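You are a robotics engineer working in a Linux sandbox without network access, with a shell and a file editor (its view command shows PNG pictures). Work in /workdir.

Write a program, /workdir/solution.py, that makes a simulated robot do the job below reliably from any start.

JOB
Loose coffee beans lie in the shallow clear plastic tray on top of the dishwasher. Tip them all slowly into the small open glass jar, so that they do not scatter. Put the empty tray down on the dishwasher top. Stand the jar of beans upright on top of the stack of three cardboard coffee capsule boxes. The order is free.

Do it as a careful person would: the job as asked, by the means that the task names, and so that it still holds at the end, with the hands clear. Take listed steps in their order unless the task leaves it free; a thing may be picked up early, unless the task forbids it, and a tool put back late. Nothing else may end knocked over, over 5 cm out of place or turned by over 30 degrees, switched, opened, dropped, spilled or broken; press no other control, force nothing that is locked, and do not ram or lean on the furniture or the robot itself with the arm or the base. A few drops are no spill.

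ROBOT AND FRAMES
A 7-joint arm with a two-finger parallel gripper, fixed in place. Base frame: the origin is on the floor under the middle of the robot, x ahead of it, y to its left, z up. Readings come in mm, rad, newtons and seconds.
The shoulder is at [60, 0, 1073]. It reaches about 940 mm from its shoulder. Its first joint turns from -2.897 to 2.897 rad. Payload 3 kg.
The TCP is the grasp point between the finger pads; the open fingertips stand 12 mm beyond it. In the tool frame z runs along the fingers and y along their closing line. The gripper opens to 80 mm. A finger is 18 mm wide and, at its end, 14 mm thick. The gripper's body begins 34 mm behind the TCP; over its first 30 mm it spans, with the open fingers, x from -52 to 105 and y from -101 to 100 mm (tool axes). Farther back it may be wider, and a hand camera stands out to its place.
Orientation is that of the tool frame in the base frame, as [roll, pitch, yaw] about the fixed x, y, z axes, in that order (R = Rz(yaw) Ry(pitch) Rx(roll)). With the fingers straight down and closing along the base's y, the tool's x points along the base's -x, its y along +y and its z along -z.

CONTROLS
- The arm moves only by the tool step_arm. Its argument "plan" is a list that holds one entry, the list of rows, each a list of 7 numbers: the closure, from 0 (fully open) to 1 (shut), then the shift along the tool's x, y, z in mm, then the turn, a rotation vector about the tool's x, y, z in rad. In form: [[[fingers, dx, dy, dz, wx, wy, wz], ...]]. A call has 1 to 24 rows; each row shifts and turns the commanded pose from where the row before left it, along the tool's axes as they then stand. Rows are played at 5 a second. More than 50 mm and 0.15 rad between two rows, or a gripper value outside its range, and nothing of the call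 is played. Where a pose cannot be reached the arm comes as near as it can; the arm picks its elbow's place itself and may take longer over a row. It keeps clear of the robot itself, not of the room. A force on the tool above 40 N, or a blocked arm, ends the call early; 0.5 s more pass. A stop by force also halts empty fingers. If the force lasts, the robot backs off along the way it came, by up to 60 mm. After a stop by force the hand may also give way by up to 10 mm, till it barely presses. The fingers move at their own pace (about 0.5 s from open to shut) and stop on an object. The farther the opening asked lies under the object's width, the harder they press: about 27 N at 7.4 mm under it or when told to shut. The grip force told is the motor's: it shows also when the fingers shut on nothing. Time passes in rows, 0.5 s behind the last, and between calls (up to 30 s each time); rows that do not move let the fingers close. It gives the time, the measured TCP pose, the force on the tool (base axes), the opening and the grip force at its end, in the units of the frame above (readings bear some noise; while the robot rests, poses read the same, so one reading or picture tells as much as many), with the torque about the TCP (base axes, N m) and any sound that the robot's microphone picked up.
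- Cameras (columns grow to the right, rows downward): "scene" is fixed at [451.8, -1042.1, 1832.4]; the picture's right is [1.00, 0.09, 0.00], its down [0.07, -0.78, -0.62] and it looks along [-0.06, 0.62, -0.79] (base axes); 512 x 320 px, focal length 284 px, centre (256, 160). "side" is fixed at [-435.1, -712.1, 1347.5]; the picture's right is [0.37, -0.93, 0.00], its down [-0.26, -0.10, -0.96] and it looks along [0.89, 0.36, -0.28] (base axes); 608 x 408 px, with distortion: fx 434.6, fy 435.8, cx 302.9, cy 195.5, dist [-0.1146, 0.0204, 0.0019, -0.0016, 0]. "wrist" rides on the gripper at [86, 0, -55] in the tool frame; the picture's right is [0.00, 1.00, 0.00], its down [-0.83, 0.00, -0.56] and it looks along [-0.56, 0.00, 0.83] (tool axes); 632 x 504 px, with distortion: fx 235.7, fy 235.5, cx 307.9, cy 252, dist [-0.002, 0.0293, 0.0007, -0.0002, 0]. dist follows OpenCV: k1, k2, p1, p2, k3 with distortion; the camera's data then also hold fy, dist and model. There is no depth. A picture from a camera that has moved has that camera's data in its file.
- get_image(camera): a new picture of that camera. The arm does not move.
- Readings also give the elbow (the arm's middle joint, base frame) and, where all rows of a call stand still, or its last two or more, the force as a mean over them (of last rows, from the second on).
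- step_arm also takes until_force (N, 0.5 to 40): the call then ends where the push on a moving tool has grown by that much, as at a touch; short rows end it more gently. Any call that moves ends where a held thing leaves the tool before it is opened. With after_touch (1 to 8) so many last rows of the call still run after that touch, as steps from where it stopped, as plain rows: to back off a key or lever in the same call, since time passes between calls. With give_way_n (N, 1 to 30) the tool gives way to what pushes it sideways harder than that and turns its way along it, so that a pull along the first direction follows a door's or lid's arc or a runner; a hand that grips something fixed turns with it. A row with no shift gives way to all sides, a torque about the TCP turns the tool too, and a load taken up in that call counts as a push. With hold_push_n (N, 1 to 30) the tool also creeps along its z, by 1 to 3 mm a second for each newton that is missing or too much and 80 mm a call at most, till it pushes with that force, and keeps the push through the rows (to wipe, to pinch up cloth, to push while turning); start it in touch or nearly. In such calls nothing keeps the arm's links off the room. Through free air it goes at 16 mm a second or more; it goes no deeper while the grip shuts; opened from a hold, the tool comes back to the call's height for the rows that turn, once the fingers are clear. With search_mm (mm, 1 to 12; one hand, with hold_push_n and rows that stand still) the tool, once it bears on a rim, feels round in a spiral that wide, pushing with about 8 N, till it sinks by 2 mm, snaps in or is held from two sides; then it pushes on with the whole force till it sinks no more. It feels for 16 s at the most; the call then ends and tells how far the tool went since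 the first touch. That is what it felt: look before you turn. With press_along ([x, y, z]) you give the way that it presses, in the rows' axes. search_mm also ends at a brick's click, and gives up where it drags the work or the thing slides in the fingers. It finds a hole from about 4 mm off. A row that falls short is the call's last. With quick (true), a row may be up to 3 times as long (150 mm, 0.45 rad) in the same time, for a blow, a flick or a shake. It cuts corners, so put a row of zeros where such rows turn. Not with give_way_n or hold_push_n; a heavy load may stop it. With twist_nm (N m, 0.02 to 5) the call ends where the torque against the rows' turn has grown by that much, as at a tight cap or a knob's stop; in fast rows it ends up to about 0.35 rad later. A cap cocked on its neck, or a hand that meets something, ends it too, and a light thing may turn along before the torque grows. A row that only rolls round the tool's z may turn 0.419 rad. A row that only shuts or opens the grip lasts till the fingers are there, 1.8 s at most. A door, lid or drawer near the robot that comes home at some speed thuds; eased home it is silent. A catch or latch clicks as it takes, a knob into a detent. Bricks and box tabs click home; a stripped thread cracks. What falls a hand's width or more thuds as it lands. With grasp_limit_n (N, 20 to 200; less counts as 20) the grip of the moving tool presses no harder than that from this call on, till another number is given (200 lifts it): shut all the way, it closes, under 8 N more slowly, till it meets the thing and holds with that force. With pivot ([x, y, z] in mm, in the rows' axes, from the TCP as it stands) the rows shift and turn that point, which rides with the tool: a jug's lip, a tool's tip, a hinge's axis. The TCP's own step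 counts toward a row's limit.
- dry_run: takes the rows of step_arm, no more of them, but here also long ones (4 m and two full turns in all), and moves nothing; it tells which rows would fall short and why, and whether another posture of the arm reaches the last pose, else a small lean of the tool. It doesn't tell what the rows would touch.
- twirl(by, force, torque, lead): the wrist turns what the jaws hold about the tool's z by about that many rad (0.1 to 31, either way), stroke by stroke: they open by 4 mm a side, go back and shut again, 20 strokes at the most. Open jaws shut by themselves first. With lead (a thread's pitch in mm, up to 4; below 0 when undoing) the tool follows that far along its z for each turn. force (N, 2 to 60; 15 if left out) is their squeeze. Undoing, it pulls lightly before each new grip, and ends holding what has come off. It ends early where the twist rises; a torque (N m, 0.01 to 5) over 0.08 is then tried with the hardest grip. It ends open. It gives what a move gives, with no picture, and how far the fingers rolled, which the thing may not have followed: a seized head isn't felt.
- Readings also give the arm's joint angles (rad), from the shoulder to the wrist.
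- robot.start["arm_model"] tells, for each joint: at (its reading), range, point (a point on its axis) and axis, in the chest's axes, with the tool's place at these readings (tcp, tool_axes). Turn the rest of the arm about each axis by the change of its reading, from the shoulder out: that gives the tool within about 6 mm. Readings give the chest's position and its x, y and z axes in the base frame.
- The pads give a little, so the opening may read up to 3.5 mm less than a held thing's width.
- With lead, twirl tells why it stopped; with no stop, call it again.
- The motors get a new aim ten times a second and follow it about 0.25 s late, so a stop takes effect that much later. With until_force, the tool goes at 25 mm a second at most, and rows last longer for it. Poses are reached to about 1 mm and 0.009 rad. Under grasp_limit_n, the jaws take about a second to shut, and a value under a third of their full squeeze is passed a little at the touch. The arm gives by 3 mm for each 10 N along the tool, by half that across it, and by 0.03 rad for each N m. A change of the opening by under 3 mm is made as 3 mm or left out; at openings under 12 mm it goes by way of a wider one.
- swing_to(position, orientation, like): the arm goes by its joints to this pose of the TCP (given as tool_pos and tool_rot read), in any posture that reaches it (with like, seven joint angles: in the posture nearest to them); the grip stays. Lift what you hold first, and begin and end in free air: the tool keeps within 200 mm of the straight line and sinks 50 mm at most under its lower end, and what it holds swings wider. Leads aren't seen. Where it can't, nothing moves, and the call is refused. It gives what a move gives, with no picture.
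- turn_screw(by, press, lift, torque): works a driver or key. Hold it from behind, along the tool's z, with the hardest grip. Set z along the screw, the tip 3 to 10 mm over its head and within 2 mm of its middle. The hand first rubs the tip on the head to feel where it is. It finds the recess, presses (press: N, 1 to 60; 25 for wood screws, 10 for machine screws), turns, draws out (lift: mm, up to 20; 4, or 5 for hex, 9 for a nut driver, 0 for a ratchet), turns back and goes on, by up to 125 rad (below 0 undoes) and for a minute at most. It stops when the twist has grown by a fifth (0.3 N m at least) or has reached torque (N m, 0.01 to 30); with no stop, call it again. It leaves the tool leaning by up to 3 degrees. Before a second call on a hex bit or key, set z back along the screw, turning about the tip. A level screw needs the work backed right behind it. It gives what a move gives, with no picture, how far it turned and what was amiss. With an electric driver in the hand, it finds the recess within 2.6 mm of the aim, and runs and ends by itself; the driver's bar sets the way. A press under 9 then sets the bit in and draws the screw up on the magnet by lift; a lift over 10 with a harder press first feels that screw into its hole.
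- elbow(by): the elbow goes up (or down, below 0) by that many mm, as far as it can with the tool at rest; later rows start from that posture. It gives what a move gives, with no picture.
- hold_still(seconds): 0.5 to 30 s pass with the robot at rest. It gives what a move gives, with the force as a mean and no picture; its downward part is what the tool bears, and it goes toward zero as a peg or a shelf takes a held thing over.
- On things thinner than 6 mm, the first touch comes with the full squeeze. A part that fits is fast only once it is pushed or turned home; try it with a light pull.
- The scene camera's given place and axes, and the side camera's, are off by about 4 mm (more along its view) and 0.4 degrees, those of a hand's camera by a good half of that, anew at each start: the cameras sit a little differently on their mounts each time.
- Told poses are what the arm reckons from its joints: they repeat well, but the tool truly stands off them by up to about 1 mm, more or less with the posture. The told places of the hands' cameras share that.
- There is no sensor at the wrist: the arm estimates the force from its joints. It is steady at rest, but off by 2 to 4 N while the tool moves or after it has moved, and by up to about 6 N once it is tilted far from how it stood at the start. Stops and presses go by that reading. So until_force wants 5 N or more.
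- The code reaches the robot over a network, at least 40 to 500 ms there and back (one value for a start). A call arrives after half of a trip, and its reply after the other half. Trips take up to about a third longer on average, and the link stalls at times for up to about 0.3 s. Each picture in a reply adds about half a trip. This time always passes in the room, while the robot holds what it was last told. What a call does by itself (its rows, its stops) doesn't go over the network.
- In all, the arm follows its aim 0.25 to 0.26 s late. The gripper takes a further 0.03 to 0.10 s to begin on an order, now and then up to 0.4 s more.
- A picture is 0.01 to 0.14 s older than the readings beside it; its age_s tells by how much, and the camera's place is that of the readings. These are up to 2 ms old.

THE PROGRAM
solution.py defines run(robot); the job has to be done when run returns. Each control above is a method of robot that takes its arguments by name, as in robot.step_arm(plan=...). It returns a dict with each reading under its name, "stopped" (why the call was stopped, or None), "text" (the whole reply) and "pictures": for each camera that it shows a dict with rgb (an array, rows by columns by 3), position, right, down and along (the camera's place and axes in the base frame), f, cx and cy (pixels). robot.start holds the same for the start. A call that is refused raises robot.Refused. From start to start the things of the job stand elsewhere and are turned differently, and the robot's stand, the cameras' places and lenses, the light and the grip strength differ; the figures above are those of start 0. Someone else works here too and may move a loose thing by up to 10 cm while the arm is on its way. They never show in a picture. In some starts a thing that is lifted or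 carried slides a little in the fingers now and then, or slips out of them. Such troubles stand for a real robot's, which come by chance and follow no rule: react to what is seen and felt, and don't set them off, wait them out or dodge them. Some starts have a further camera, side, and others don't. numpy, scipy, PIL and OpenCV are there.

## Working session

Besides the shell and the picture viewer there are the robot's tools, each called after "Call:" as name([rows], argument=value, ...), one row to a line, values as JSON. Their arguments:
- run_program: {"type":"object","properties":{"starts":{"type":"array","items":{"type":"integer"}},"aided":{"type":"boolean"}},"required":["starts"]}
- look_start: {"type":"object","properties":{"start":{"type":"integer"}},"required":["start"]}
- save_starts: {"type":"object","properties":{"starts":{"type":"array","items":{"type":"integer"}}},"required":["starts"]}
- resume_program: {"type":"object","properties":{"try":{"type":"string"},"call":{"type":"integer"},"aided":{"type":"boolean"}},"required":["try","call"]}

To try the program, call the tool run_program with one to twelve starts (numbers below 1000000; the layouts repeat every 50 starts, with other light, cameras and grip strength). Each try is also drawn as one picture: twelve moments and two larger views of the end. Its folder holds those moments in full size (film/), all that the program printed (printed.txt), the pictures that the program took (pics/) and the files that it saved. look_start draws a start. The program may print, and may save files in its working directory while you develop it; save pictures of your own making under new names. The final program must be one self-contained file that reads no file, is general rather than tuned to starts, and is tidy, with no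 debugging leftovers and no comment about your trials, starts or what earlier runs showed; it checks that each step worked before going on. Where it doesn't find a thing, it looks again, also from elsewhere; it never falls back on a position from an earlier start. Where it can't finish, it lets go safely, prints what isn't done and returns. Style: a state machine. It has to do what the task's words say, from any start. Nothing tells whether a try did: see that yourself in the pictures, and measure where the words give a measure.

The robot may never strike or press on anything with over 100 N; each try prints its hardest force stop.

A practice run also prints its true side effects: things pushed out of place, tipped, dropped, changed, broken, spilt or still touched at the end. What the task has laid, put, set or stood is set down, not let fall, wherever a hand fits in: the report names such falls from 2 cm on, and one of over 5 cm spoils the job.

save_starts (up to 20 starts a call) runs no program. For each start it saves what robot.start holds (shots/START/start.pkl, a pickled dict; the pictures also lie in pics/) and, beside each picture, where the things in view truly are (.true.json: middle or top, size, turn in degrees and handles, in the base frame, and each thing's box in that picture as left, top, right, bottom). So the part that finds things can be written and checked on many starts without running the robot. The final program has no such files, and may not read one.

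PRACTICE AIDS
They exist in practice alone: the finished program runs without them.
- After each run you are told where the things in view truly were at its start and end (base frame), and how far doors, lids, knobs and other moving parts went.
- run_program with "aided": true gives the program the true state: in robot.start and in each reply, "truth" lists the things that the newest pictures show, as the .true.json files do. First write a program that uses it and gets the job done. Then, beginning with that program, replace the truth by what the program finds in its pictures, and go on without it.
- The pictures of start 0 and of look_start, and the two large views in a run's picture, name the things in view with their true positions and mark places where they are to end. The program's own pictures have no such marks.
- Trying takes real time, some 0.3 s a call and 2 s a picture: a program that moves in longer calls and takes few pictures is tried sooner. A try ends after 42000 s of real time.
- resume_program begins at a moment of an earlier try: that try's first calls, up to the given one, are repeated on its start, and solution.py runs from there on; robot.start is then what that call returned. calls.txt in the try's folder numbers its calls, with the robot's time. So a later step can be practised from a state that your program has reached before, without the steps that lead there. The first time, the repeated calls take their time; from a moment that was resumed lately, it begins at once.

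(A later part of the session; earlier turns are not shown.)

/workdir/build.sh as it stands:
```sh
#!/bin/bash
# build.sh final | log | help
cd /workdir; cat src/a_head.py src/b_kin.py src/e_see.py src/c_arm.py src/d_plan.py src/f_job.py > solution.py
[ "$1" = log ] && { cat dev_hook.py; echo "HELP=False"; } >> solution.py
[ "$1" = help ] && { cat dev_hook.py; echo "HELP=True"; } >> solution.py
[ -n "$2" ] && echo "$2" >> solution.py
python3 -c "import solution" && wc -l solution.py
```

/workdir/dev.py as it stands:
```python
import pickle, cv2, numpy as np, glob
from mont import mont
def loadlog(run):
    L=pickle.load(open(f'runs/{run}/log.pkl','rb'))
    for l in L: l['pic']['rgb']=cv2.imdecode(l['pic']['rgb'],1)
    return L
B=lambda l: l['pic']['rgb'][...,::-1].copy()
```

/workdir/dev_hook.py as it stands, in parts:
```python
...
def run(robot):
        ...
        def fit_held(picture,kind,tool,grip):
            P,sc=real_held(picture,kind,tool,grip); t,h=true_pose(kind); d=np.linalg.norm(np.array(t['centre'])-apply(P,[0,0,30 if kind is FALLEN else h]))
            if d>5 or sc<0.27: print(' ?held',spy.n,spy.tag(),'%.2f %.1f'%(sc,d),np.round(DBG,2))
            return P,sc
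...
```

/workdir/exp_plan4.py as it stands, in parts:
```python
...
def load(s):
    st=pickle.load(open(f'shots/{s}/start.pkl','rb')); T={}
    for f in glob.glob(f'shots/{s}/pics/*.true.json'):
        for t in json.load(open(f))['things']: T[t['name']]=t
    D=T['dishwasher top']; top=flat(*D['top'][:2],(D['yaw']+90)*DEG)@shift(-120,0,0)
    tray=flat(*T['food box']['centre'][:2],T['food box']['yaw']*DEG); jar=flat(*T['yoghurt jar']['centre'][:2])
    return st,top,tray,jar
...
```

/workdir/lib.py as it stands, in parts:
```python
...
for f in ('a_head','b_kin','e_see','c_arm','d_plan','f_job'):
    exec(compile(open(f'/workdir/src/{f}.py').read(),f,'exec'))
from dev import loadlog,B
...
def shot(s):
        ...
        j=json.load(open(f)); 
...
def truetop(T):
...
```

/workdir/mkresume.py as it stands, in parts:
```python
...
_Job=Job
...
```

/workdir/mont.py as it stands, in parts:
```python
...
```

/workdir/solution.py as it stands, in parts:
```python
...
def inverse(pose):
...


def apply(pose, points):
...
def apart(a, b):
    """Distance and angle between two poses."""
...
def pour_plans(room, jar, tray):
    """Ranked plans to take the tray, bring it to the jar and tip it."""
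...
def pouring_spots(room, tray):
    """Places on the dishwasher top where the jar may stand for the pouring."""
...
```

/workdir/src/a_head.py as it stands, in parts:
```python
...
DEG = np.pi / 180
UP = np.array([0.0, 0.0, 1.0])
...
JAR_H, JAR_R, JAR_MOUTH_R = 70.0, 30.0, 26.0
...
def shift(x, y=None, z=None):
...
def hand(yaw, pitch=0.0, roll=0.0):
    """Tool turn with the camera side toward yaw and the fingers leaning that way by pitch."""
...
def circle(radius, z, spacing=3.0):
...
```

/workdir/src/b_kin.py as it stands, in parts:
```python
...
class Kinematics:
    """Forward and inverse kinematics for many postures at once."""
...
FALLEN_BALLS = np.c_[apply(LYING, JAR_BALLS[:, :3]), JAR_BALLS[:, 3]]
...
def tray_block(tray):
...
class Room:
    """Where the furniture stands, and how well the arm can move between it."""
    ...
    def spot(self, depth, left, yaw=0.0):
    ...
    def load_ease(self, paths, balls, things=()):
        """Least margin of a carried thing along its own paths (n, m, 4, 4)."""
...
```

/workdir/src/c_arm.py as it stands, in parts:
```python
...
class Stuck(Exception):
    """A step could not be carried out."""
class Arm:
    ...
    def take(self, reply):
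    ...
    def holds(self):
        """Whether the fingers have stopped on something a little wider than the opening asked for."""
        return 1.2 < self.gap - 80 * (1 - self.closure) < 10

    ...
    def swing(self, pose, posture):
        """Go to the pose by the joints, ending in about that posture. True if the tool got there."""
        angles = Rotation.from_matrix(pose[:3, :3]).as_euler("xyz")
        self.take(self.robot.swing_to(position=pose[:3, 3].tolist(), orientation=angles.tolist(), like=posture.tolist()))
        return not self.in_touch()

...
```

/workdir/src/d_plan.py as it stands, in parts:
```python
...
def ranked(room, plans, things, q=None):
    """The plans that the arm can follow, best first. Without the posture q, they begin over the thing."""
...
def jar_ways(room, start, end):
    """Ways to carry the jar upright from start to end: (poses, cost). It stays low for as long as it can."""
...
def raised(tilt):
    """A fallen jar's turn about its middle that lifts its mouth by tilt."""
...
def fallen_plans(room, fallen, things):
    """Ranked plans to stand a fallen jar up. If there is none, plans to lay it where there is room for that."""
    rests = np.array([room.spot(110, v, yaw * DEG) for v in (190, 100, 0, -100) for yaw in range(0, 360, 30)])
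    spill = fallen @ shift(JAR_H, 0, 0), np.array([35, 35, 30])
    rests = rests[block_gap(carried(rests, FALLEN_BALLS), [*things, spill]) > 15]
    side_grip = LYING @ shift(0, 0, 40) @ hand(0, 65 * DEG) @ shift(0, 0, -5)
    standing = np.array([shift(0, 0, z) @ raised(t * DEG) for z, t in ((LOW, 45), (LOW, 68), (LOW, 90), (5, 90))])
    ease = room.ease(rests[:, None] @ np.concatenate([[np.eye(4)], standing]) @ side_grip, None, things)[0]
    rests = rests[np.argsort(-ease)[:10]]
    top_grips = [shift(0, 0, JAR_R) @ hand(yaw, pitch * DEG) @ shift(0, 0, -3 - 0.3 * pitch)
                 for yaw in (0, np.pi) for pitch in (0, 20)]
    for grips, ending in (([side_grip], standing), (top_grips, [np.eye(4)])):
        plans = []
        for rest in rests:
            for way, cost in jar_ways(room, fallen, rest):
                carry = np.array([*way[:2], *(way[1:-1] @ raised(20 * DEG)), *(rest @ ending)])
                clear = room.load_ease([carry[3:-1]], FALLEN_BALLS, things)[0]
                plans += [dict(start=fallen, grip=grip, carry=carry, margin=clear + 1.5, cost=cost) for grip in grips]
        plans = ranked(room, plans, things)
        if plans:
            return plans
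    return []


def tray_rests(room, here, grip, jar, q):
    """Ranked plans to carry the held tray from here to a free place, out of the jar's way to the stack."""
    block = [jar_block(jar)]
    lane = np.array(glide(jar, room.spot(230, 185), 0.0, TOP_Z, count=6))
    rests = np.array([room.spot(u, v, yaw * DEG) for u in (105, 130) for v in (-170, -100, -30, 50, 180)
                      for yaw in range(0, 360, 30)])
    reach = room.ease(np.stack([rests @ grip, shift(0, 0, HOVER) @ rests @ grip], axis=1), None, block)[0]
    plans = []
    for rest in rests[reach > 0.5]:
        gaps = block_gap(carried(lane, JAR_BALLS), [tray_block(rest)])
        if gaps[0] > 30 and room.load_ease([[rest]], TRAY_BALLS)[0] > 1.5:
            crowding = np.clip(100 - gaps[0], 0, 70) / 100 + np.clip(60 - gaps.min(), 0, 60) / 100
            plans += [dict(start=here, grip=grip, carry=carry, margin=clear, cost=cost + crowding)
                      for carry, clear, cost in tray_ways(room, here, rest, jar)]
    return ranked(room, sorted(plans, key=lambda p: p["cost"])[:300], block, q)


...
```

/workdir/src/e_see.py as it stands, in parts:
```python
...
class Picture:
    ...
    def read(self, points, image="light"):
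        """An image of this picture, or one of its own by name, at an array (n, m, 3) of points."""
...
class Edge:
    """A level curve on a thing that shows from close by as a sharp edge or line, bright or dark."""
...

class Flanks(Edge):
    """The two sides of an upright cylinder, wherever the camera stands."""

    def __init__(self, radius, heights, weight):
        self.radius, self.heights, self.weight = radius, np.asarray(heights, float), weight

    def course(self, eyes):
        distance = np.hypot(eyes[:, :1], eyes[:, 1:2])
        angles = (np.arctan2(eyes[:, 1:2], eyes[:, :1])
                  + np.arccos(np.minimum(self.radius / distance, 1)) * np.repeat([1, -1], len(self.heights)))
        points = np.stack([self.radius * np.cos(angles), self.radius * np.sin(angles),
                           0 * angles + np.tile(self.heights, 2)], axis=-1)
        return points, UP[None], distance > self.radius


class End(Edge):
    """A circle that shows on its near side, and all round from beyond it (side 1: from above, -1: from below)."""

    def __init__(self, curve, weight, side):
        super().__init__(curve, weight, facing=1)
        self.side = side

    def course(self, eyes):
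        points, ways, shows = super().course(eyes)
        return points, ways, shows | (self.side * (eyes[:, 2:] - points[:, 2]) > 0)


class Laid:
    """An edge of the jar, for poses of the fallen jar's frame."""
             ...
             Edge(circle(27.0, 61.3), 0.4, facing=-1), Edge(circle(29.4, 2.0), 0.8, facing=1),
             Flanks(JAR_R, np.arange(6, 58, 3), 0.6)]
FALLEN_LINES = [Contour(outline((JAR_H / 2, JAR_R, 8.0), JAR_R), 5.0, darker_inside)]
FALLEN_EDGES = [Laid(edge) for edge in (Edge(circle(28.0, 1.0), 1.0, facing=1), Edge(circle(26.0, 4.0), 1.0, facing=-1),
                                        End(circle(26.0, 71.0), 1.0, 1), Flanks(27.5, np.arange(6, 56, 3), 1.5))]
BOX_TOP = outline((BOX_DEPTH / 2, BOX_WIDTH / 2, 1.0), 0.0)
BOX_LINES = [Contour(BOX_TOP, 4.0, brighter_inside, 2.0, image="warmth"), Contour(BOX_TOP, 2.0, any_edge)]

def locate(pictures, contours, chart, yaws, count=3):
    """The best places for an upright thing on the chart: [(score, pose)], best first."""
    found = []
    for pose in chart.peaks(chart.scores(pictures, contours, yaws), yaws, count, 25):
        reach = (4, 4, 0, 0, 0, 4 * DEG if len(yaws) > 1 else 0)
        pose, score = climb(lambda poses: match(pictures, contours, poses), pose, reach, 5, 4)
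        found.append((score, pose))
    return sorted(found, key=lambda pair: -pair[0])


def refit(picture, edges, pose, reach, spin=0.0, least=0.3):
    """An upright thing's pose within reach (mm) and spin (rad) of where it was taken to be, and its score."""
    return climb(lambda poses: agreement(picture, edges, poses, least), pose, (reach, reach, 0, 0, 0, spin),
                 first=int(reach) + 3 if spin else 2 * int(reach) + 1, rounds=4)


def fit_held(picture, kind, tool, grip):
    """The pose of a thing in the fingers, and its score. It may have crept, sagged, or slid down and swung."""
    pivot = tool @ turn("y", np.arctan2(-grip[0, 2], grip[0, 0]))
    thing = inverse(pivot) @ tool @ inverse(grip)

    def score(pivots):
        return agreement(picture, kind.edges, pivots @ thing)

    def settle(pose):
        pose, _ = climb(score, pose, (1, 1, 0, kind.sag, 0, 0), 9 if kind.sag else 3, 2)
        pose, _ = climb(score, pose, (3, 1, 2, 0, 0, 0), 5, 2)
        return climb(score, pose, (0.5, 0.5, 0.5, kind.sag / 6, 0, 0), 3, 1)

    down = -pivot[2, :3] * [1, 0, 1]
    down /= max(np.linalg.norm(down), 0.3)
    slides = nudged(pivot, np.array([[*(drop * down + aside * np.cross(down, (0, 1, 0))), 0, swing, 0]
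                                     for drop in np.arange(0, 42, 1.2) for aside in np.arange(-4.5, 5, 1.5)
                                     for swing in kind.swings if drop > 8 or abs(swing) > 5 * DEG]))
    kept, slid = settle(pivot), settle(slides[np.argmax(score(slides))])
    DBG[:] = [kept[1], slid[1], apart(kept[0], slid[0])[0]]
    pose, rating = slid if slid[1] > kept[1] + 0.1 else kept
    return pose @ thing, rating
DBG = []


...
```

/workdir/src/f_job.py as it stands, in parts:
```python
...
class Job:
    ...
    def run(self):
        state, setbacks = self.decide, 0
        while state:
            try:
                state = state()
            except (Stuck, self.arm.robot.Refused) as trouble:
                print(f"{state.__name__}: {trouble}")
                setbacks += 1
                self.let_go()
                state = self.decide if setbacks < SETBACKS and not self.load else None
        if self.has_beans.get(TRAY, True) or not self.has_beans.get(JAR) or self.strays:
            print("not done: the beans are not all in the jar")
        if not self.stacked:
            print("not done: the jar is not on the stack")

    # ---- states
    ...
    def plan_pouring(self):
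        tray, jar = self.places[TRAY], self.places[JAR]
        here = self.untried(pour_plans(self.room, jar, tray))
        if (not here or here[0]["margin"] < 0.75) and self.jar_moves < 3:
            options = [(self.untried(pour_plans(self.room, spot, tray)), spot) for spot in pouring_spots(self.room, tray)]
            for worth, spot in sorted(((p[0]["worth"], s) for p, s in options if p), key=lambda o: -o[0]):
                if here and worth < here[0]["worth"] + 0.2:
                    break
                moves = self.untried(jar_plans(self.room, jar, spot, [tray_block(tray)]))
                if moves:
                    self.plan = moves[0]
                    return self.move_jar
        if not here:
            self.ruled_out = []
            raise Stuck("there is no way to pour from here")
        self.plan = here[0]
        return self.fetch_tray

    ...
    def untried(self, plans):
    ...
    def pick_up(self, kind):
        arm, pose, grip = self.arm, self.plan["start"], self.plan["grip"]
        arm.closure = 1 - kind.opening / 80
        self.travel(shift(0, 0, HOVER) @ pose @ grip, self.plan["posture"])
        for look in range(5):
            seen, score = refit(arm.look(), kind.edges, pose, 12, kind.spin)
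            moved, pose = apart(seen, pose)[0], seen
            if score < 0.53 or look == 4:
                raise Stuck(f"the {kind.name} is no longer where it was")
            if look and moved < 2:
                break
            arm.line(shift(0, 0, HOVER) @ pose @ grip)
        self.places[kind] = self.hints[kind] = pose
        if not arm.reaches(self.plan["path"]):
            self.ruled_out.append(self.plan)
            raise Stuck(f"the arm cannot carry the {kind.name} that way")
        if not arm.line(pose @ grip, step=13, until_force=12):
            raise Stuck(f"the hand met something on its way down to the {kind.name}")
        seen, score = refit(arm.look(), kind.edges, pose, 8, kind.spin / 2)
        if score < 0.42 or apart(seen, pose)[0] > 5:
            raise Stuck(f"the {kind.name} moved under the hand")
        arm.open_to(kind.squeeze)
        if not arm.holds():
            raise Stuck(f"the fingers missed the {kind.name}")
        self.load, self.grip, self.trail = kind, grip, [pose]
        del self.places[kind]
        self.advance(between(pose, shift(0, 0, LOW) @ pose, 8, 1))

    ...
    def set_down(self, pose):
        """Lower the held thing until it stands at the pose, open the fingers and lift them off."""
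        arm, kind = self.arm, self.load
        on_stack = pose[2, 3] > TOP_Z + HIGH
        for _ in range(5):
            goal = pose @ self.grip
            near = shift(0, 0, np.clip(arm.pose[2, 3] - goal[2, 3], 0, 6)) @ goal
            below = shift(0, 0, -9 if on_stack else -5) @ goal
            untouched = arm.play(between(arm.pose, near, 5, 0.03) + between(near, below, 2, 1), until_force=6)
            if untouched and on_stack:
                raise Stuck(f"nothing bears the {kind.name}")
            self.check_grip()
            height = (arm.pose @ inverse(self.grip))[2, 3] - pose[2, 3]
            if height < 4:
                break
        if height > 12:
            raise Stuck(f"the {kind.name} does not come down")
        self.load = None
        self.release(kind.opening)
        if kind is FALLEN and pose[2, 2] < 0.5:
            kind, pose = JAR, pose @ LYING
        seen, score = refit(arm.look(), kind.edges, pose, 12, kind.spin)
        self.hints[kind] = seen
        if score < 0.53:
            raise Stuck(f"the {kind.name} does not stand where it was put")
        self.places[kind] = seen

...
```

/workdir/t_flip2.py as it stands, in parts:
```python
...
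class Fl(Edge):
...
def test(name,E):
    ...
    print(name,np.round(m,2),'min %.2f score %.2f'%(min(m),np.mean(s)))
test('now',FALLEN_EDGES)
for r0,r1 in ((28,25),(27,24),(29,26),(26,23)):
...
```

```bash
cd /workdir && python3 - <<'E'
s=open('t_flip2.py').read(); s=s[:s.index("test('now'")]
exec(s)
for r0,r1 in ((29,26),(29.5,26.5),(30,26),(30,27)):
    test((r0,r1),FALLEN_EDGES+[Laid(Fl((r0,r1),(62,70),1.5))])
    test((r0,r1,'+'),FALLEN_EDGES+[Laid(Fl((r0,r1),(62,70),1.5)),Laid(Fl((29.5,29.5),(2,10),1.0))])
E
```

```text
(29, 26) [0.16 0.1  0.14 0.17 0.07 0.16 0.17 0.11 0.09 0.14 0.17 0.12] min 0.07 score 0.76
(29, 26, '+') [0.2  0.15 0.22 0.16 0.13 0.19 0.18 0.15 0.11 0.14 0.18 0.14] min 0.11 score 0.75
(29.5, 26.5) [0.07 0.09 0.07 0.16 0.02 0.14 0.15 0.12 0.13 0.14 0.12 0.16] min 0.02 score 0.75
(29.5, 26.5, '+') [0.13 0.14 0.13 0.15 0.1  0.17 0.16 0.12 0.13 0.15 0.15 0.14] min 0.10 score 0.73
(30, 26) [0.11 0.11 0.11 0.19 0.05 0.15 0.14 0.14 0.17 0.15 0.14 0.18] min 0.05 score 0.73
(30, 26, '+') [0.17 0.15 0.15 0.17 0.13 0.13 0.15 0.14 0.15 0.15 0.15 0.14] min 0.13 score 0.71
(30, 27) [0.04 0.06 0.05 0.18 0.01 0.13 0.12 0.14 0.12 0.14 0.11 0.15] min 0.01 score 0.75
(30, 27, '+') [0.12 0.11 0.09 0.16 0.09 0.19 0.12 0.12 0.13 0.11 0.15 0.13] min 0.09 score 0.73
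```

```bash
cd /workdir && python3 - <<'E'
def sub(p,a,b):
    s=open(p).read(); assert s.count(a)==1,(p,a,s.count(a)); open(p,'w').write(s.replace(a,b))
S='src/e_see.py'; s=open(S).read()
a=s.index('class Flanks'); b=s.index('class End')
s=s[:a]+'''class Flanks(Edge):
    """The two sides of an upright cylinder or cone between two heights, wherever the camera stands."""

    def __init__(self, radii, heights, weight):
        self.heights = np.tile(np.arange(*heights, 2.0), 2)
        self.radii = np.interp(self.heights, heights, radii)
        self.taper, self.weight = np.diff(radii) / np.diff(heights), weight

    def course(self, eyes):
        distance = np.hypot(eyes[:, :1], eyes[:, 1:2])
        sides = np.repeat([1, -1], len(self.heights) // 2)
        angles = np.arctan2(eyes[:, 1:2], eyes[:, :1]) + sides * np.arccos(np.minimum(self.radii / distance, 1))
        out = np.stack([np.cos(angles), np.sin(angles), 0 * angles], axis=-1)
        return out * self.radii[:, None] + UP * self.heights[:, None], UP + self.taper * out, distance > self.radii


'''+s[b:]
open(S,'w').write(s)
sub(S,'Flanks(JAR_R, np.arange(6, 58, 3), 0.6)','Flanks((JAR_R, JAR_R), (6, 58), 0.6)')
sub(S,'''FALLEN_EDGES = [Laid(edge) for edge in (Edge(circle(28.0, 1.0), 1.0, facing=1), Edge(circle(26.0, 4.0), 1.0, facing=-1),
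                                        End(circle(26.0, 71.0), 1.0, 1), Flanks(27.5, np.arange(6, 56, 3), 1.5))]
''','''FALLEN_EDGES = [Laid(edge) for edge in (
    Edge(circle(28.0, 1.0), 1.0, facing=1), Edge(circle(26.0, 4.0), 1.0, facing=-1), Mouth(circle(26.0, 71.0), 1.0),
    Flanks((29.5, 29.5), (2, 10), 1.0), Flanks((27.5, 27.5), (6, 56), 1.5), Flanks((29.5, 26.0), (62, 70), 1.5))]
''')
sub(S,'''class End(Edge):
    """A circle that shows on its near side, and all round from beyond it (side 1: from above, -1: from below)."""

    def __init__(self, curve, weight, side):
        super().__init__(curve, weight, facing=1)
        self.side = side

    def course(self, eyes):
        points, ways, shows = super().course(eyes)
        return points, ways, shows | (self.side * (eyes[:, 2:] - points[:, 2]) > 0)
''','''class Mouth(Edge):
    """A rim that shows on its near side, and all round from above it."""

    def __init__(self, curve, weight):
        super().__init__(curve, weight, facing=1)

    def course(self, eyes):
        points, ways, shows = super().course(eyes)
        return points, ways, shows | (eyes[:, 2:] > points[:, 2])
''')
D='src/d_plan.py'
sub(D,'''    top_grips = [shift(0, 0, JAR_R) @ hand(yaw, pitch * DEG) @ shift(0, 0, -3 - 0.3 * pitch)
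                 for yaw in (0, np.pi) for pitch in (0, 20)]
    for grips, ending in (([side_grip], standing), (top_grips, [np.eye(4)])):
''','''    top_grips = [shift(0, 0, JAR_R) @ hand(yaw * DEG, pitch * DEG) @ shift(0, 0, -3 - 0.3 * pitch)
                 for yaw in (0, 180) for pitch in (0, 20)]
    end_grips = [shift(0, 0, JAR_R) @ hand(yaw * DEG, pitch * DEG) @ shift(0, 0, -23)
                 for yaw in (90, -90) for pitch in (-20, 0, 20, 35)]
    for grips, ending in (([side_grip], standing), (top_grips, [np.eye(4)]), (end_grips, [np.eye(4)])):
''')
sub('src/c_arm.py','(1 - self.closure) < 10','(1 - self.closure) < 17')
sub('src/c_arm.py','stopped on something a little wider than','stopped on something wider than')
J='src/f_job.py'
sub(J,'-9 if on_stack','-14 if on_stack')
sub(J,'''until_force=12):
            raise Stuck(f"the hand met something on its way down''','''until_force=12):
            self.ruled_out.append(self.plan)
            raise Stuck(f"the hand met something on its way down''')
E
cat t_fall.py; cat t_plan.py
```

```text
from lib import *
import collections
res=collections.Counter(); t0=time.time()
for s in (12,0,7,3):
    st,T=shot(s); room=Room(Kinematics(st),truetop(T)); tray=tray_block(room.spot(105,-130,90*DEG)); row=[]
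    for u,v in ((60,200),(130,60),(229,110),(300,200),(380,200)):
        o=''
        for yaw in range(0,360,45):
            P=fallen_plans(room,room.spot(u,v,yaw*DEG),[tray],[])
            o+='-' if not P else ('R' if P[0]['carry'][-1][2,2]<.5 else 't')
        row.append(o)
    print(s,row,round(time.time()-t0))
from lib import *
import sys
for s in range(int(sys.argv[1]),50,2):
    st,T=shot(s); room=Room(Kinematics(st),truetop(T)); tray,jar=truetray(T),truejar(T); t0=time.process_time()
    d=lambda P: 'none' if not P else '%.2f/%.2f s%d w%d h%d'%(P[0]['margin'],P[0]['worth'],P[0]['side'],wrap(P[0]['way']-heading(room.top))/DEG,P[0]['carry'][3][2,3]-850)
    P=pour_plans(room,jar,tray); out=f'{s} jar{apply(inverse(room.top),jar[:3,3])[:2].round()} '+d(P)
    if not P or P[0]['margin']<0.75:
        R=[(pour_plans(room,sp,tray),sp) for sp in pouring_spots(room,tray)]; R=[r for r in R if r[0]]
        if R:
            best,sp=max(R,key=lambda r:r[0][0]['worth']); J=jar_plans(room,jar,sp,[tray_block(tray)])
            out+=f' -> {apply(inverse(room.top),sp[:3,3])[:2].round()} '+d(best)+(' move %.2f'%J[0]['margin'] if J else ' NOMOVE'); P=best; jar=sp
        else: out+=' NOSPOT'
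    if P:
        p=P[0]; q=room.ease([np.concatenate([p['carry']])@p['grip']],p['posture'])[1][0,-1]
        Rr=tray_rests(room,p['carry'][-1],p['grip'],jar,q)
        if Rr:
            rest=Rr[0]['carry'][-1]; out+=f" rest{apply(inverse(room.top),rest[:3,3])[:2].round()} {Rr[0]['margin']:.2f} h{Rr[0]['carry'][3][2,3]-850:.0f}"
            J=jar_plans(room,jar,room.stack@shift(-12,0,0),[tray_block(rest)])
            out+=f" stack {J[0]['margin']:.2f} p{np.arccos(-J[0]['grip'][2,2])/DEG:.0f} c{J[0]['cost']:.2f}" if J else ' NOSTACK'
        else: out+=' NOREST'
    print(out,'%.0fs'%(time.process_time()-t0),flush=True)
```

```bash
cd /workdir && python3 - <<'E'
def sub(p,a,b):
    s=open(p).read(); assert s.count(a)==1,(p,a,s.count(a)); open(p,'w').write(s.replace(a,b))
D='src/d_plan.py'
s=open(D).read(); a=s.index('    for grips, ending in'); b=s.index('def tray_rests')
s=s[:a]+'''    found = []
    for grips, ending in (([side_grip], standing), (top_grips, [np.eye(4)]), (end_grips, [np.eye(4)])):
        plans = []
        for rest in rests:
            for way, cost in jar_ways(room, fallen, rest):
                carry = np.array([*way[:2], *(way[1:-1] @ raised(20 * DEG)), *(rest @ ending)])
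                clear = room.load_ease([carry[3:-1]], FALLEN_BALLS, things)[0]
                plans += [dict(start=fallen, grip=grip, carry=carry, margin=clear + 1.5, cost=cost) for grip in grips]
        found += ranked(room, plans, things)
    return found


'''+s[b:]
open(D,'w').write(s)
sub(D,'"""Ranked plans to stand a fallen jar up. If there is none, plans to lay it where there is room for that."""','"""Ranked plans to stand a fallen jar up, then those that only lay it where there is room for that."""')
E
cat > t_fall.py <<'E'
from lib import *
import sys
t0=time.time()
for s in map(int,sys.argv[1:]):
    st,T=shot(s); room=Room(Kinematics(st),truetop(T)); tray=tray_block(room.spot(105,-130,90*DEG)); row=[]
    for u,v in ((60,200),(206,83),(260,115),(330,130),(330,260),(400,200),(230,360)):
        o=''
        for yaw in range(15,360,60):
            P=fallen_plans(room,room.spot(u,v,yaw*DEG),[tray])
            o+='-' if not P else ('R' if P[0]['carry'][-1][2,2]<.5 else 'te'[int(abs(P[0]['grip'][0,1])>.5)])
        row.append(o)
    print(s,row,round(time.time()-t0),flush=True)
E
(timeout 550 python3 t_fall.py 31 0 > v/f1.txt &  timeout 550 python3 t_fall.py 12 7 > v/f2.txt; wait); cat v/f1.txt v/f2.txt
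```

```text
31 ['RttRee', 'te-Ret', 'eeRee-', 'eR-e--', 'ttRRRt', 'te-Re-', 'RRttRR'] 89
0 ['tRtRee', 'te-Ret', 'eeRee-', 'eR-e--', 'tRRRRt', 'te-Re-', 'ttRRRR'] 182
12 ['tRtRee', 'te-Ret', 'eeRee-', 'eR-e--', 'tRRRRt', 'te-Re-', 'ttRRRR'] 89
7 ['RttRee', 'te-Ret', 'eeRee-', 'eR-e--', 'ttRRRt', 'te-Re-', 'RRttRR'] 181
```

```bash
cd /workdir && python3 mkresume.py 027_start81 117 "s.pours=1; s.has_beans={TRAY:False,JAR:True}; s.stack_seen=True; s.places={}; s.arm.closure=0.0" && cat >> solution.py <<'X'
    def find_strays(s):
        r=_Job.find_strays(s); print(' strays',SPY.n,np.round(apply(inverse(s.room.top),np.reshape(s.strays,(-1,3)))[:,:2]).astype(int).tolist()); return r
    def pinch_bean(s,b):
        r=_Job.pinch_bean(s,b); print(' pinch',SPY.n,r,s.arm.gap); return r
    def right_jar(s):
        print(' right',SPY.n,np.round(s.plan['grip'][:3,2],2),np.round(s.plan['grip'][:3,1],2),'%.2f'%s.plan['margin']); return _Job.right_jar(s)
SETBACKS=5
X
```

```text
1557 solution.py
```

Call:
resume_program(try="027_start81", call=117, aided=true)

```text
start 81: the program ran to its end; ended at 768 s after 308 calls; force stops 0; side effects: none; picture: runs/028_start81/film.png
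truly, at the start (base frame, mm): food box middle [242.0, -508.0, 880.0], turned 0.0 degrees; yoghurt jar middle [191.0, -396.0, 885.0], turned 3.0 degrees; dishwasher top top [285.0, -490.0, 850.0], turned -90.0 degrees; sealed box of medium roast capsules middle [688.0, -267.0, 1072.0], turned -90.0 degrees; capsule lid middle [500.0, -492.0, 1099.0], turned to -0.0 degrees (shut 0.0, open 85.0); coffee machine power button middle [615.0, -475.0, 1098.0], slid to -0.0 (shut 0.0, open 3.0); coffee machine espresso button middle [611.0, -506.0, 1098.0], slid to -0.0 (shut 0.0, open 3.0); coffee machine lungo button middle [607.0, -537.0, 1098.0], slid to -0.0 (shut 0.0, open 3.0)
truly, at the end (base frame, mm): food box middle [298.0, -661.0, 880.0], turned -120.0 degrees; yoghurt jar middle [668.0, -267.0, 1152.0], turned -58.0 degrees; dishwasher top top [285.0, -490.0, 850.0], turned -90.0 degrees; sealed box of medium roast capsules middle [689.0, -267.0, 1072.0], turned -90.0 degrees; kettle switch middle [452.0, -607.0, 888.0], turned to 0.0 degrees (shut 0.0, open 14.0); kettle lid middle [523.0, -686.0, 1074.0], turned to -0.0 degrees (shut 0.0, open 82.0); glass kettle middle [501.0, -661.0, 973.0], turned 132.0 degrees; capsule lid middle [500.0, -492.0, 1099.0], turned to -0.0 degrees (shut 0.0, open 85.0); kettle base middle [525.0, -688.0, 861.0], turned 132.0 degrees; coffee machine middle [569.0, -501.0, 973.0], turned -97.0 degrees; coffee machine lungo button middle [607.0, -537.0, 1098.0], slid to -0.0 (shut 0.0, open 3.0); coffee machine espresso button middle [611.0, -506.0, 1098.0], slid to -0.0 (shut 0.0, open 3.0); dishwasher start button middle [163.0, -318.0, 792.0], slid to -0.0 (shut 0.0, open 3.0); coffee machine power button middle [615.0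, -475.0, 1098.0], slid to -0.0 (shut 0.0, open 3.0)
truly, parts that move: capsule lid turns from 0 (shut) to 85 (open) degrees: -0 at the start, -0 to -0 on the way, -0 at the end; coffee machine power button slides from 0 (shut) to 3 (open) mm: -0 at the start, -0 to -0 on the way, -0 at the end; coffee machine espresso button slides from 0 (shut) to 3 (open) mm: -0 at the start, -0 to -0 on the way, -0 at the end; coffee machine lungo button slides from 0 (shut) to 3 (open) mm: -0 at the start, -0 to -0 on the way, -0 at the end; kettle lid turns from 0 (shut) to 82 (open) degrees: -0 at the start, -0 to -0 on the way, -0 at the end; kettle switch turns from 0 (shut) to 14 (open) degrees: 0 at the start, 0 to 0 on the way, 0 at the end; dishwasher start button slides from 0 (shut) to 3 (open) mm: -0 at the start, -0 to -0 on the way, -0 at the end; dishwasher programme dial turns from 0 (shut) to 120 (open) degrees: 0 at the start, 0 to 0 on the way, 0 at the end
 fallen 35 find_fallen_jar 0.70 [ 1. -2.] 91
 right 43 [-0.    0.34 -0.94] [-1. -0.  0.] 0.83
 fallen 46 right_jar/pick_up 0.78 [-2.  1.] 91
 fallen 48 right_jar/pick_up 0.79 [-2.  1.] 91
 fallen 51 right_jar/pick_up 0.73 [ 0. -1.] 91
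 stop 53 right_jar/pick_up/advance stopped in row 3: the held thing left the tool; the commande
right_jar: the fallen jar slipped out of the fingers
 fallen 84 find_fallen_jar 0.69 [-0. -1.] 91
 right 92 [-0.    0.34 -0.94] [-1. -0.  0.] 0.60
 fallen 95 right_jar/pick_up 0.81 [-2.  1.] 91
 fallen 97 right_jar/pick_up 0.79 [-2.  1.] 91
 fallen 100 right_jar/pick_up 0.73 [-2.  0.] 91
 fallen 112 right_jar/set_down 0.88 [-2.  2.] 91
 right 112 [-0.42  0.   -0.91] [ 0. -1.  0.] 0.65
 fallen 119 right_jar/pick_up 0.77 [-2. -2.] 91
 fallen 121 right_jar/pick_up 0.76 [-2. -2.] 91
 fallen 124 right_jar/pick_up 0.58 [-4. -2.] 91
 stop 128 right_jar/carry/advance stopped in row 8: the held thing left the tool; the commande
right_jar: the fallen jar slipped out of the fingers
 ? 161 survey/confirm False 0.45 8.6
 fallen 169 find_fallen_jar 0.63 [-2. -3.] 91
 right 176 [-0.42  0.   -0.91] [ 0. -1.  0.] 0.65
 fallen 182 right_jar/pick_up 0.76 [0. 0.] 91
 fallen 184 right_jar/pick_up 0.73 [-2. -2.] 91
 fallen 186 right_jar/pick_up 0.76 [-0.  0.] 91
 fallen 188 right_jar/pick_up 0.75 [0. 0.] 91
 fallen 191 right_jar/pick_up 0.63 [-4. -2.] 91
 strays 247 [[71, 87], [175, 23], [173, 38], [187, 23], [69, 92], [233, -3], [172, 43]]
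 pinch 255 True 4.2
 pinch 269 True 5.0
 pinch 282 True 4.2
 pinch 289 False 20.4
 pinch 291 False 20.4
 pinch 291 False 20.4
 pinch 293 False 20.4
 strays 308 [[234, -4]]
 pinch 308 False 20.4
not done: the beans are not all in the jar
```

```bash
cd /workdir && python3 - <<'E'
from lib import *
L=loadlog('028_start81'); top=L[-1]['top']
N=pickle.load(open('runs/028_start81/notes.pkl','rb'))
for n,k,tag,r in N:
    if k=='step_arm' and 'right_jar' in tag and 'travel' not in tag and r['finger_gap']<79: print(n,tag[-24:],np.round(apply(inverse(top),r['tool_pos'])),r['finger_gap'],r['grip_force'],(r['stopped'] or '')[:50])
pick=lambda c:[l for l in L if l['call']>=c and l['cam']=='wrist'][0]['pic']['rgb'][...,::-1]
cv2.imwrite('v/a.png',np.hstack([pick(51),pick(127),pick(290)]))
E
```

```text
52 right_jar/pick_up [198.  91.  52.] 69.7 29.1 
53 ight_jar/pick_up/advance [197.  89.  74.] 55.0 0.0 stopped in row 3: the held thing left the tool; th
101 right_jar/pick_up [195.  91.  52.] 69.7 29.0 
102 ight_jar/pick_up/advance [195.  92.  73.] 69.7 28.9 
104 right_jar/carry/advance [182.  99.  73.] 69.7 29.1 
106 right_jar/carry/advance [113. 111.  73.] 69.7 29.2 
108 right_jar/set_down [106. 107.  52.] 69.7 29.2 stopped in row 18: the force on the tool changed b
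125 right_jar/pick_up [104.  93.  35.] 59.6 23.5 
126 ight_jar/pick_up/advance [104.  93.  57.] 59.6 23.2 
128 right_jar/carry/advance [106. 117.  59.] 55.0 0.0 stopped in row 8: the held thing left the tool; th
192 right_jar/pick_up [106. 114.  35.] 59.6 23.7 
193 ight_jar/pick_up/advance [108. 115.  56.] 59.6 23.0 
195 right_jar/carry/advance [107. 131.  58.] 59.6 23.4 
197 right_jar/carry/advance [106. 187.  59.] 59.6 22.7 
199 right_jar/carry/advance [111. 190.  62.] 59.6 22.9 
201 right_jar/carry/advance [114. 193.  59.] 59.6 22.9 
203 right_jar/set_down [114. 192.  43.] 59.6 23.2 stopped in row 8: the force on the tool changed by
```

View /workdir/v/a.png

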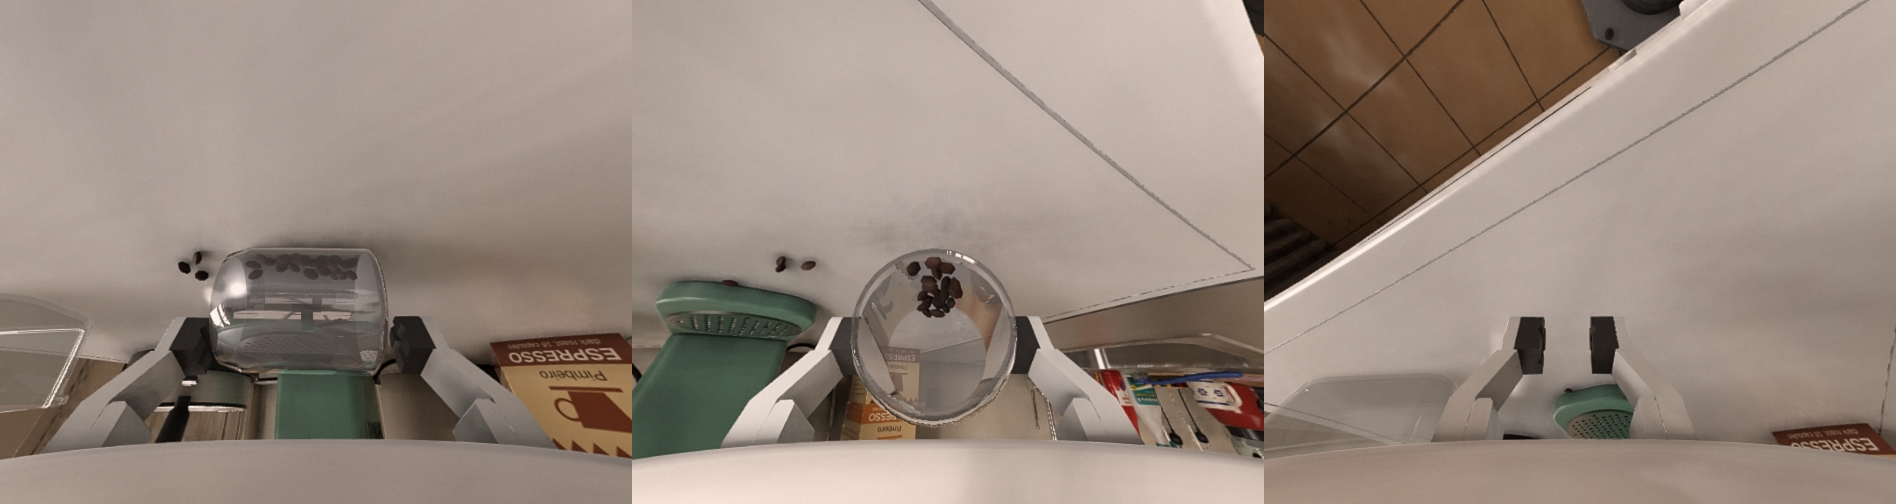

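```bash
cd /workdir && python3 - <<'E'
def sub(p,a,b):
    s=open(p).read(); assert s.count(a)==1,(p,a,s.count(a)); open(p,'w').write(s.replace(a,b))
S='src/e_see.py'
sub(S,"    DBG[:] = [kept[1], slid[1], apart(kept[0], slid[0])[0]]\n","")
sub(S,"DBG = []\n","")
sub('dev_hook.py',",np.round(DBG,2))",")")
J='src/f_job.py'
sub(J,'''            print("not done: the beans are not all in the jar")
''','''            print("not done: the beans are not all in the jar")
        if self.load:
            print(f"not done: the {self.load.name} is not put down")
''')
E
./build.sh final; awk 'length>120{print FILENAME": "FNR": "length}' solution.py; grep -n "print(\|DBG\|open(\|pickle\|truth" solution.py
python3 -m pyflakes solution.py 2>&1 | head; python3 -m pycodestyle --max-line-length=120 solution.py 2>&1 | head
python3 - <<'E'
import ast,re
src=open('/workdir/solution.py').read(); t=ast.parse(src); names=[]
for n in ast.walk(t):
    if isinstance(n,(ast.FunctionDef,ast.ClassDef)): names.append(n.name)
for n in t.body:
    if isinstance(n,ast.Assign): names+=[x.id for tg in n.targets for x in ast.walk(tg) if isinstance(x,ast.Name)]
print('used once:',[n for n in set(names) if len(re.findall(r'\b'+n+r'\b',src))<2])
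attrs={n.attr for n in ast.walk(t) if isinstance(n,ast.Attribute) and isinstance(n.ctx,ast.Store)}
loads={n.attr for n in ast.walk(t) if isinstance(n,ast.Attribute) and isinstance(n.ctx,ast.Load)}
print('attrs never read:',attrs-loads)
E
grep -n -B3 "^# -----" solution.py | cat -A | grep -v "^--" | cut -c1-70 | head -40
```

```text
1502 solution.py
solution.py: 788: 121
solution.py: 1181: 122
1082:                print(f"{state.__name__}: {trouble}")
1087:            print("not done: the beans are not all in the jar")
1089:            print(f"not done: the {self.load.name} is not put down")
1091:            print("not done: the jar is not on the stack")
1492:                print(f"let_go: {trouble}")
python3.13: No module named pyflakes
python3.13: No module named pycodestyle
used once: []
attrs never read: set()
28-TIPS = np.array([0.0, 0.0, 12.0])   # and the fingertips'$
29-$
30-$
31:# ---------------------------------------------------------------- 
117-    return outline((radius, radius, radius), z, spacing)$
118-$
119-$
120:# ----------------------------------------------------------------
300-$
301-$
302-$
303:# ----------------------------------------------------------------
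569-        return poses$
570-$
571-$
572:# ----------------------------------------------------------------
723-    return beans$
724-$
725-$
726:# ----------------------------------------------------------------
804-        return [Picture(self.robot.get_image(camera=name)["picture
805-                for name in self.robot.start["pictures"] if name !
806-$
807:# ----------------------------------------------------------------
1014-$
1015-$
1016-$
1017:# ---------------------------------------------------------------
```

```bash
cd /workdir && python3 - <<'E'
import re
for f in ('a_head','b_kin','e_see','c_arm','d_plan','f_job'):
    p=f'src/{f}.py'; s=open(p).read().strip('\n')+'\n'
    open(p,'w').write(('' if f=='a_head' else '\n\n')+s)
def sub(p,a,b):
    s=open(p).read(); assert s.count(a)==1,(p,a,s.count(a)); open(p,'w').write(s.replace(a,b))
sub('src/c_arm.py','''        angles = Rotation.from_matrix(pose[:3, :3]).as_euler("xyz")
        self.take(self.robot.swing_to(position=pose[:3, 3].tolist(), orientation=angles.tolist(), like=posture.tolist()))
''','''        angles = Rotation.from_matrix(pose[:3, :3]).as_euler("xyz").tolist()
        self.take(self.robot.swing_to(position=pose[:3, 3].tolist(), orientation=angles, like=posture.tolist()))
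''')
sub('src/f_job.py','''            options = [(self.untried(pour_plans(self.room, spot, tray)), spot) for spot in pouring_spots(self.room, tray)]
''','''            spots = pouring_spots(self.room, tray)
            options = [(self.untried(pour_plans(self.room, spot, tray)), spot) for spot in spots]
''')
sub('src/a_head.py',"# and the fingertips'","# the place between the fingertips in the tool frame")
E
./build.sh final; awk 'length>120{print FNR": "length}' solution.py; md5sum solution.py; cp solution.py v/final_A.py; sed -n '/^SETBACKS/,/# ---- moving the empty/p' solution.py
```

```text
1502 solution.py
43cc0894fd2be00b8184bbbcc05e00ac  solution.py
SETBACKS = 14
POURS = 3
SWEEPS = 4
TWIST = 0.45    # how far a joint may stand off its planned angle
SURVEY_SPOTS = ((150, 130), (130, -120), (240, 200), (90, 0), (220, -60))
SWEEP_SPOTS = ((320, 220), (200, 230), (90, 300), (90, 140), (130, 0), (110, -150))
# Steps of the tipping: up to which tilt, degrees a row, and the least score that the jar must then show with.
TILT_STEPS = ((25, 3.0, 0.52), (50, 3.0, None), (70, 3.0, 0.5), (84, 1.5, 0.35), (96, 0.7, None),
              (104, 0.7, None), (110, 0.7, None), (116, 0.7, None), (124, 1.0, None))


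class Job:
    """The state machine. Each state is a method that returns the next state, or None at the end."""

    def __init__(self, robot):
        self.arm = Arm(robot)
        self.kin = Kinematics(robot.start)
        self.room = None
        self.stack_seen = False
        self.places = {}        # where the tray and the jar are known to stand
        self.hints = {}         # where to look for them first
        self.has_beans = {}
        self.strays = []        # beans seen outside the tray and the jar
        self.pours = 0
        self.sweeps = 0
        self.jar_moves = 0
        self.jar_raised = False
        self.stacked = False
        self.plan = None
        self.ruled_out = []     # plans that the arm could not follow
        self.load = None        # the kind of thing in the fingers
        self.grip = None        # the tool's pose in that thing's frame
        self.trail = []         # the poses that it has been carried through

    def run(self):
        state, setbacks = self.decide, 0
        while state:
            try:
                state = state()
            except (Stuck, self.arm.robot.Refused) as trouble:
                print(f"{state.__name__}: {trouble}")
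                setbacks += 1
                self.let_go()
                state = self.decide if setbacks < SETBACKS and not self.load else None
        if self.has_beans.get(TRAY, True) or not self.has_beans.get(JAR) or self.strays:
            print("not done: the beans are not all in the jar")
        if self.load:
            print(f"not done: the {self.load.name} is not put down")
        if not self.stacked:
            print("not done: the jar is not on the stack")

    # ---- states

    def decide(self):
        if self.room is None:
            return self.find_room
        if self.jar_raised:
            return self.inspect
        if len(self.places) < 2:
            return self.survey
        if FALLEN in self.places:
            return self.plan_righting
        emptied = not self.has_beans[TRAY] and (self.has_beans[JAR] or self.pours)
        if not emptied and self.pours < POURS:
            return self.plan_pouring
        return self.plan_stacking if self.stack_seen else self.find_stack

    def find_room(self):
        top, score = find_top([self.arm.look(), *self.arm.look_round()])
        if score < 4:
            self.arm.line(turn("z", -0.3) @ self.arm.pose)
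            raise Stuck("the dishwasher is not in sight")
        self.room = Room(self.kin, top)
        top, score = fit_top([self.view(self.room.spot(150, 0), 500)], top)
        self.room = Room(self.kin, top) if score > 0.35 else None
        if self.room is None:
            raise Stuck("the edges of the dishwasher top are not where they seemed")
        return self.decide

    def find_stack(self):
        for offset in ((-110, 0, 0), (-170, -60, 0), (-80, 60, 0)):
            picture = self.view(self.room.stack @ shift(offset), 260)
            chart = Chart(self.room.stack, (-200, 160, -180, 180), 3.0)
            score, stack = locate([picture], BOX_LINES, chart, np.arange(-44, 45, 4) * DEG)[0]
            if score > 0.4:
                self.room.stack, self.stack_seen = stack, True
                return self.decide
        raise Stuck("the stack of boxes is not in sight")

    def survey(self):
        self.places, pictures = {}, []
        for kind in (TRAY, JAR):
            self.confirm(kind, [self.hints[kind]] if kind in self.hints else [])
        chart = Chart(self.room.top, (-80, 460, -380, 380), 2.0)
        for spot in SURVEY_SPOTS:
            if len(self.places) == 2:
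                break
            pictures = pictures[-1:] + [self.view(self.room.spot(*spot), 370)]
            for kind, yaws in ((TRAY, np.arange(0, 180, 4) * DEG), (JAR, np.zeros(1))):
                if kind not in self.places and len(pictures) == 2:
                    self.confirm(kind, [pose for _, pose in locate(pictures, kind.lines, chart, yaws, 5)])
        if TRAY not in self.places:
            raise Stuck("the tray is not found")
        return self.decide if JAR in self.places else self.find_fallen_jar

    def find_fallen_jar(self):
        pictures = [self.view(self.room.spot(*spot), 370) for spot in SURVEY_SPOTS[:3]]
        chart = Chart(self.room.top, (-20, 460, -330, 470), 2.0)
        for _, pose in locate(pictures, FALLEN.lines, chart, np.arange(0, 180, 15) * DEG, 8):
            if not self.has_room(FALLEN, pose):
                continue
            pose, score = refit(self.view(pose, 240), FALLEN.edges, pose, 14, 90 * DEG)
            if score > 0.6:
                self.places[FALLEN] = pose
                pictures = [self.view(pose @ shift(x, 0, 0), 175) for x in (-35, 0, 35)]
                fits = [climb(lambda poses: np.mean([agreement(p, FALLEN.edges, poses) for p in pictures], axis=0),
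                              pose @ turn("z", flip), (8, 8, 0, 0, 0, 10 * DEG), 7, 3) for flip in (0, np.pi)]
                self.places[FALLEN] = max(fits, key=lambda fit: fit[1])[0]
                return self.decide
        raise Stuck("the jar is not found")

    def plan_righting(self):
        plans = self.untried(fallen_plans(self.room, self.places[FALLEN], self.obstacles(but=FALLEN)))
        if not plans:
            self.ruled_out = []
            raise Stuck("there is no way to take the fallen jar")
        self.plan = plans[0]
        return self.right_jar

    def right_jar(self):
        self.pick_up(FALLEN)
        self.carry(self.plan["carry"][1:-1])
        self.set_down(self.plan["carry"][-1])
        return self.decide

    def plan_pouring(self):
        tray, jar = self.places[TRAY], self.places[JAR]
        here = self.untried(pour_plans(self.room, jar, tray))
        if (not here or here[0]["margin"] < 0.75) and self.jar_moves < 3:
            spots = pouring_spots(self.room, tray)
            options = [(self.untried(pour_plans(self.room, spot, tray)), spot) for spot in spots]
            for worth, spot in sorted(((p[0]["worth"], s) for p, s in options if p), key=lambda o: -o[0]):
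                if here and worth < here[0]["worth"] + 0.2:
                    break
                moves = self.untried(jar_plans(self.room, jar, spot, [tray_block(tray)]))
                if moves:
                    self.plan = moves[0]
                    return self.move_jar
        if not here:
            self.ruled_out = []
            raise Stuck("there is no way to pour from here")
        self.plan = here[0]
        return self.fetch_tray

    def move_jar(self):
        self.pick_up(JAR)
        self.carry(self.plan["carry"][1:-1])
        self.set_down(self.plan["carry"][-1])
        self.jar_moves += 1
        return self.decide

    def fetch_tray(self):
        self.pick_up(TRAY)
        self.carry(self.plan["carry"][1:])
        return self.pour

    def pour(self):
        way, side, last = self.plan["way"], self.plan["side"], 0.0
        for tilt, rate, least in TILT_STEPS:
            tilts = np.linspace(last, tilt, int(np.ceil((tilt - last) / rate)) + 1)[1:] * DEG
            picture = self.advance([tipped(self.places[JAR], way, side, t) for t in tilts])
            last = tilt
            if least:
                jar, score = refit(picture, JAR.edges, self.places[JAR], 10, least=0.2)
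                if score < least:
                    raise Stuck("the jar is not before the tray's corner")
                if apart(jar, self.places[JAR])[0] > 5 and score > 0.55:
                    self.places[JAR] = self.hints[JAR] = jar
        self.pours += 1
        return self.put_tray_down

    def put_tray_down(self):
        way, side, jar = self.plan["way"], self.plan["side"], self.places[JAR]
        self.advance([tipped(jar, way, side, t) for t in np.linspace(FULL_TILT, 0, 25)[1:]])
        plans = tray_rests(self.room, self.trail[-1], self.grip, jar, self.arm.joints)
        rest = next((plan for plan in plans[:20] if self.arm.reaches(plan["path"])), None)
        if rest is None:
            raise Stuck("there is no free place for the tray within reach")
        self.carry(rest["carry"][1:-1])
        self.set_down(rest["carry"][-1])
        return self.survey

    def plan_stacking(self):
        goal = self.room.stack @ shift(-18, 0, 0)
        plans = self.untried(jar_plans(self.room, self.places[JAR], goal, [tray_block(self.places[TRAY])]))
        if not plans:
            self.ruled_out = []
            raise Stuck("there is no way to bring the jar to the stack")
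        self.plan = plans[0]
        return self.stack_jar

    def stack_jar(self):
        self.pick_up(JAR)
        self.carry(self.plan["carry"][1:-1])
        self.jar_raised = True
        self.set_down(self.plan["carry"][-1])
        return self.inspect

    def inspect(self):
        self.places = {kind: self.hints[kind] for kind in (TRAY, JAR)}
        for offset in ((-150, 0, 0), (-110, 60, 0)):
            picture = self.view(self.room.stack @ shift(offset), 260)
            self.places[JAR], score = refit(picture, JAR.edges, self.room.stack, 36)
            if score > 0.5:
                self.stacked = True
                return self.find_strays
        self.stacked = self.jar_raised = self.stack_seen = False
        raise Stuck("the jar does not stand on the stack")

    def find_strays(self):
        self.sweeps += 1
        pictures = [self.view(self.room.spot(*spot), 260) for spot in SWEEP_SPOTS]
        self.strays = stray_beans(pictures, self.room, self.obstacles())
        return self.fetch_strays if self.strays and self.sweeps < SWEEPS else None

    def fetch_strays(self):
        following = None
        for bean in self.strays:
            if self.pinch_bean(bean):
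                self.drop_bean()
                following = self.inspect
        return following

    def untried(self, plans):
        return [plan for plan in plans if not any(alike(plan, other) for other in self.ruled_out)]

    # ---- moving the empty hand
```

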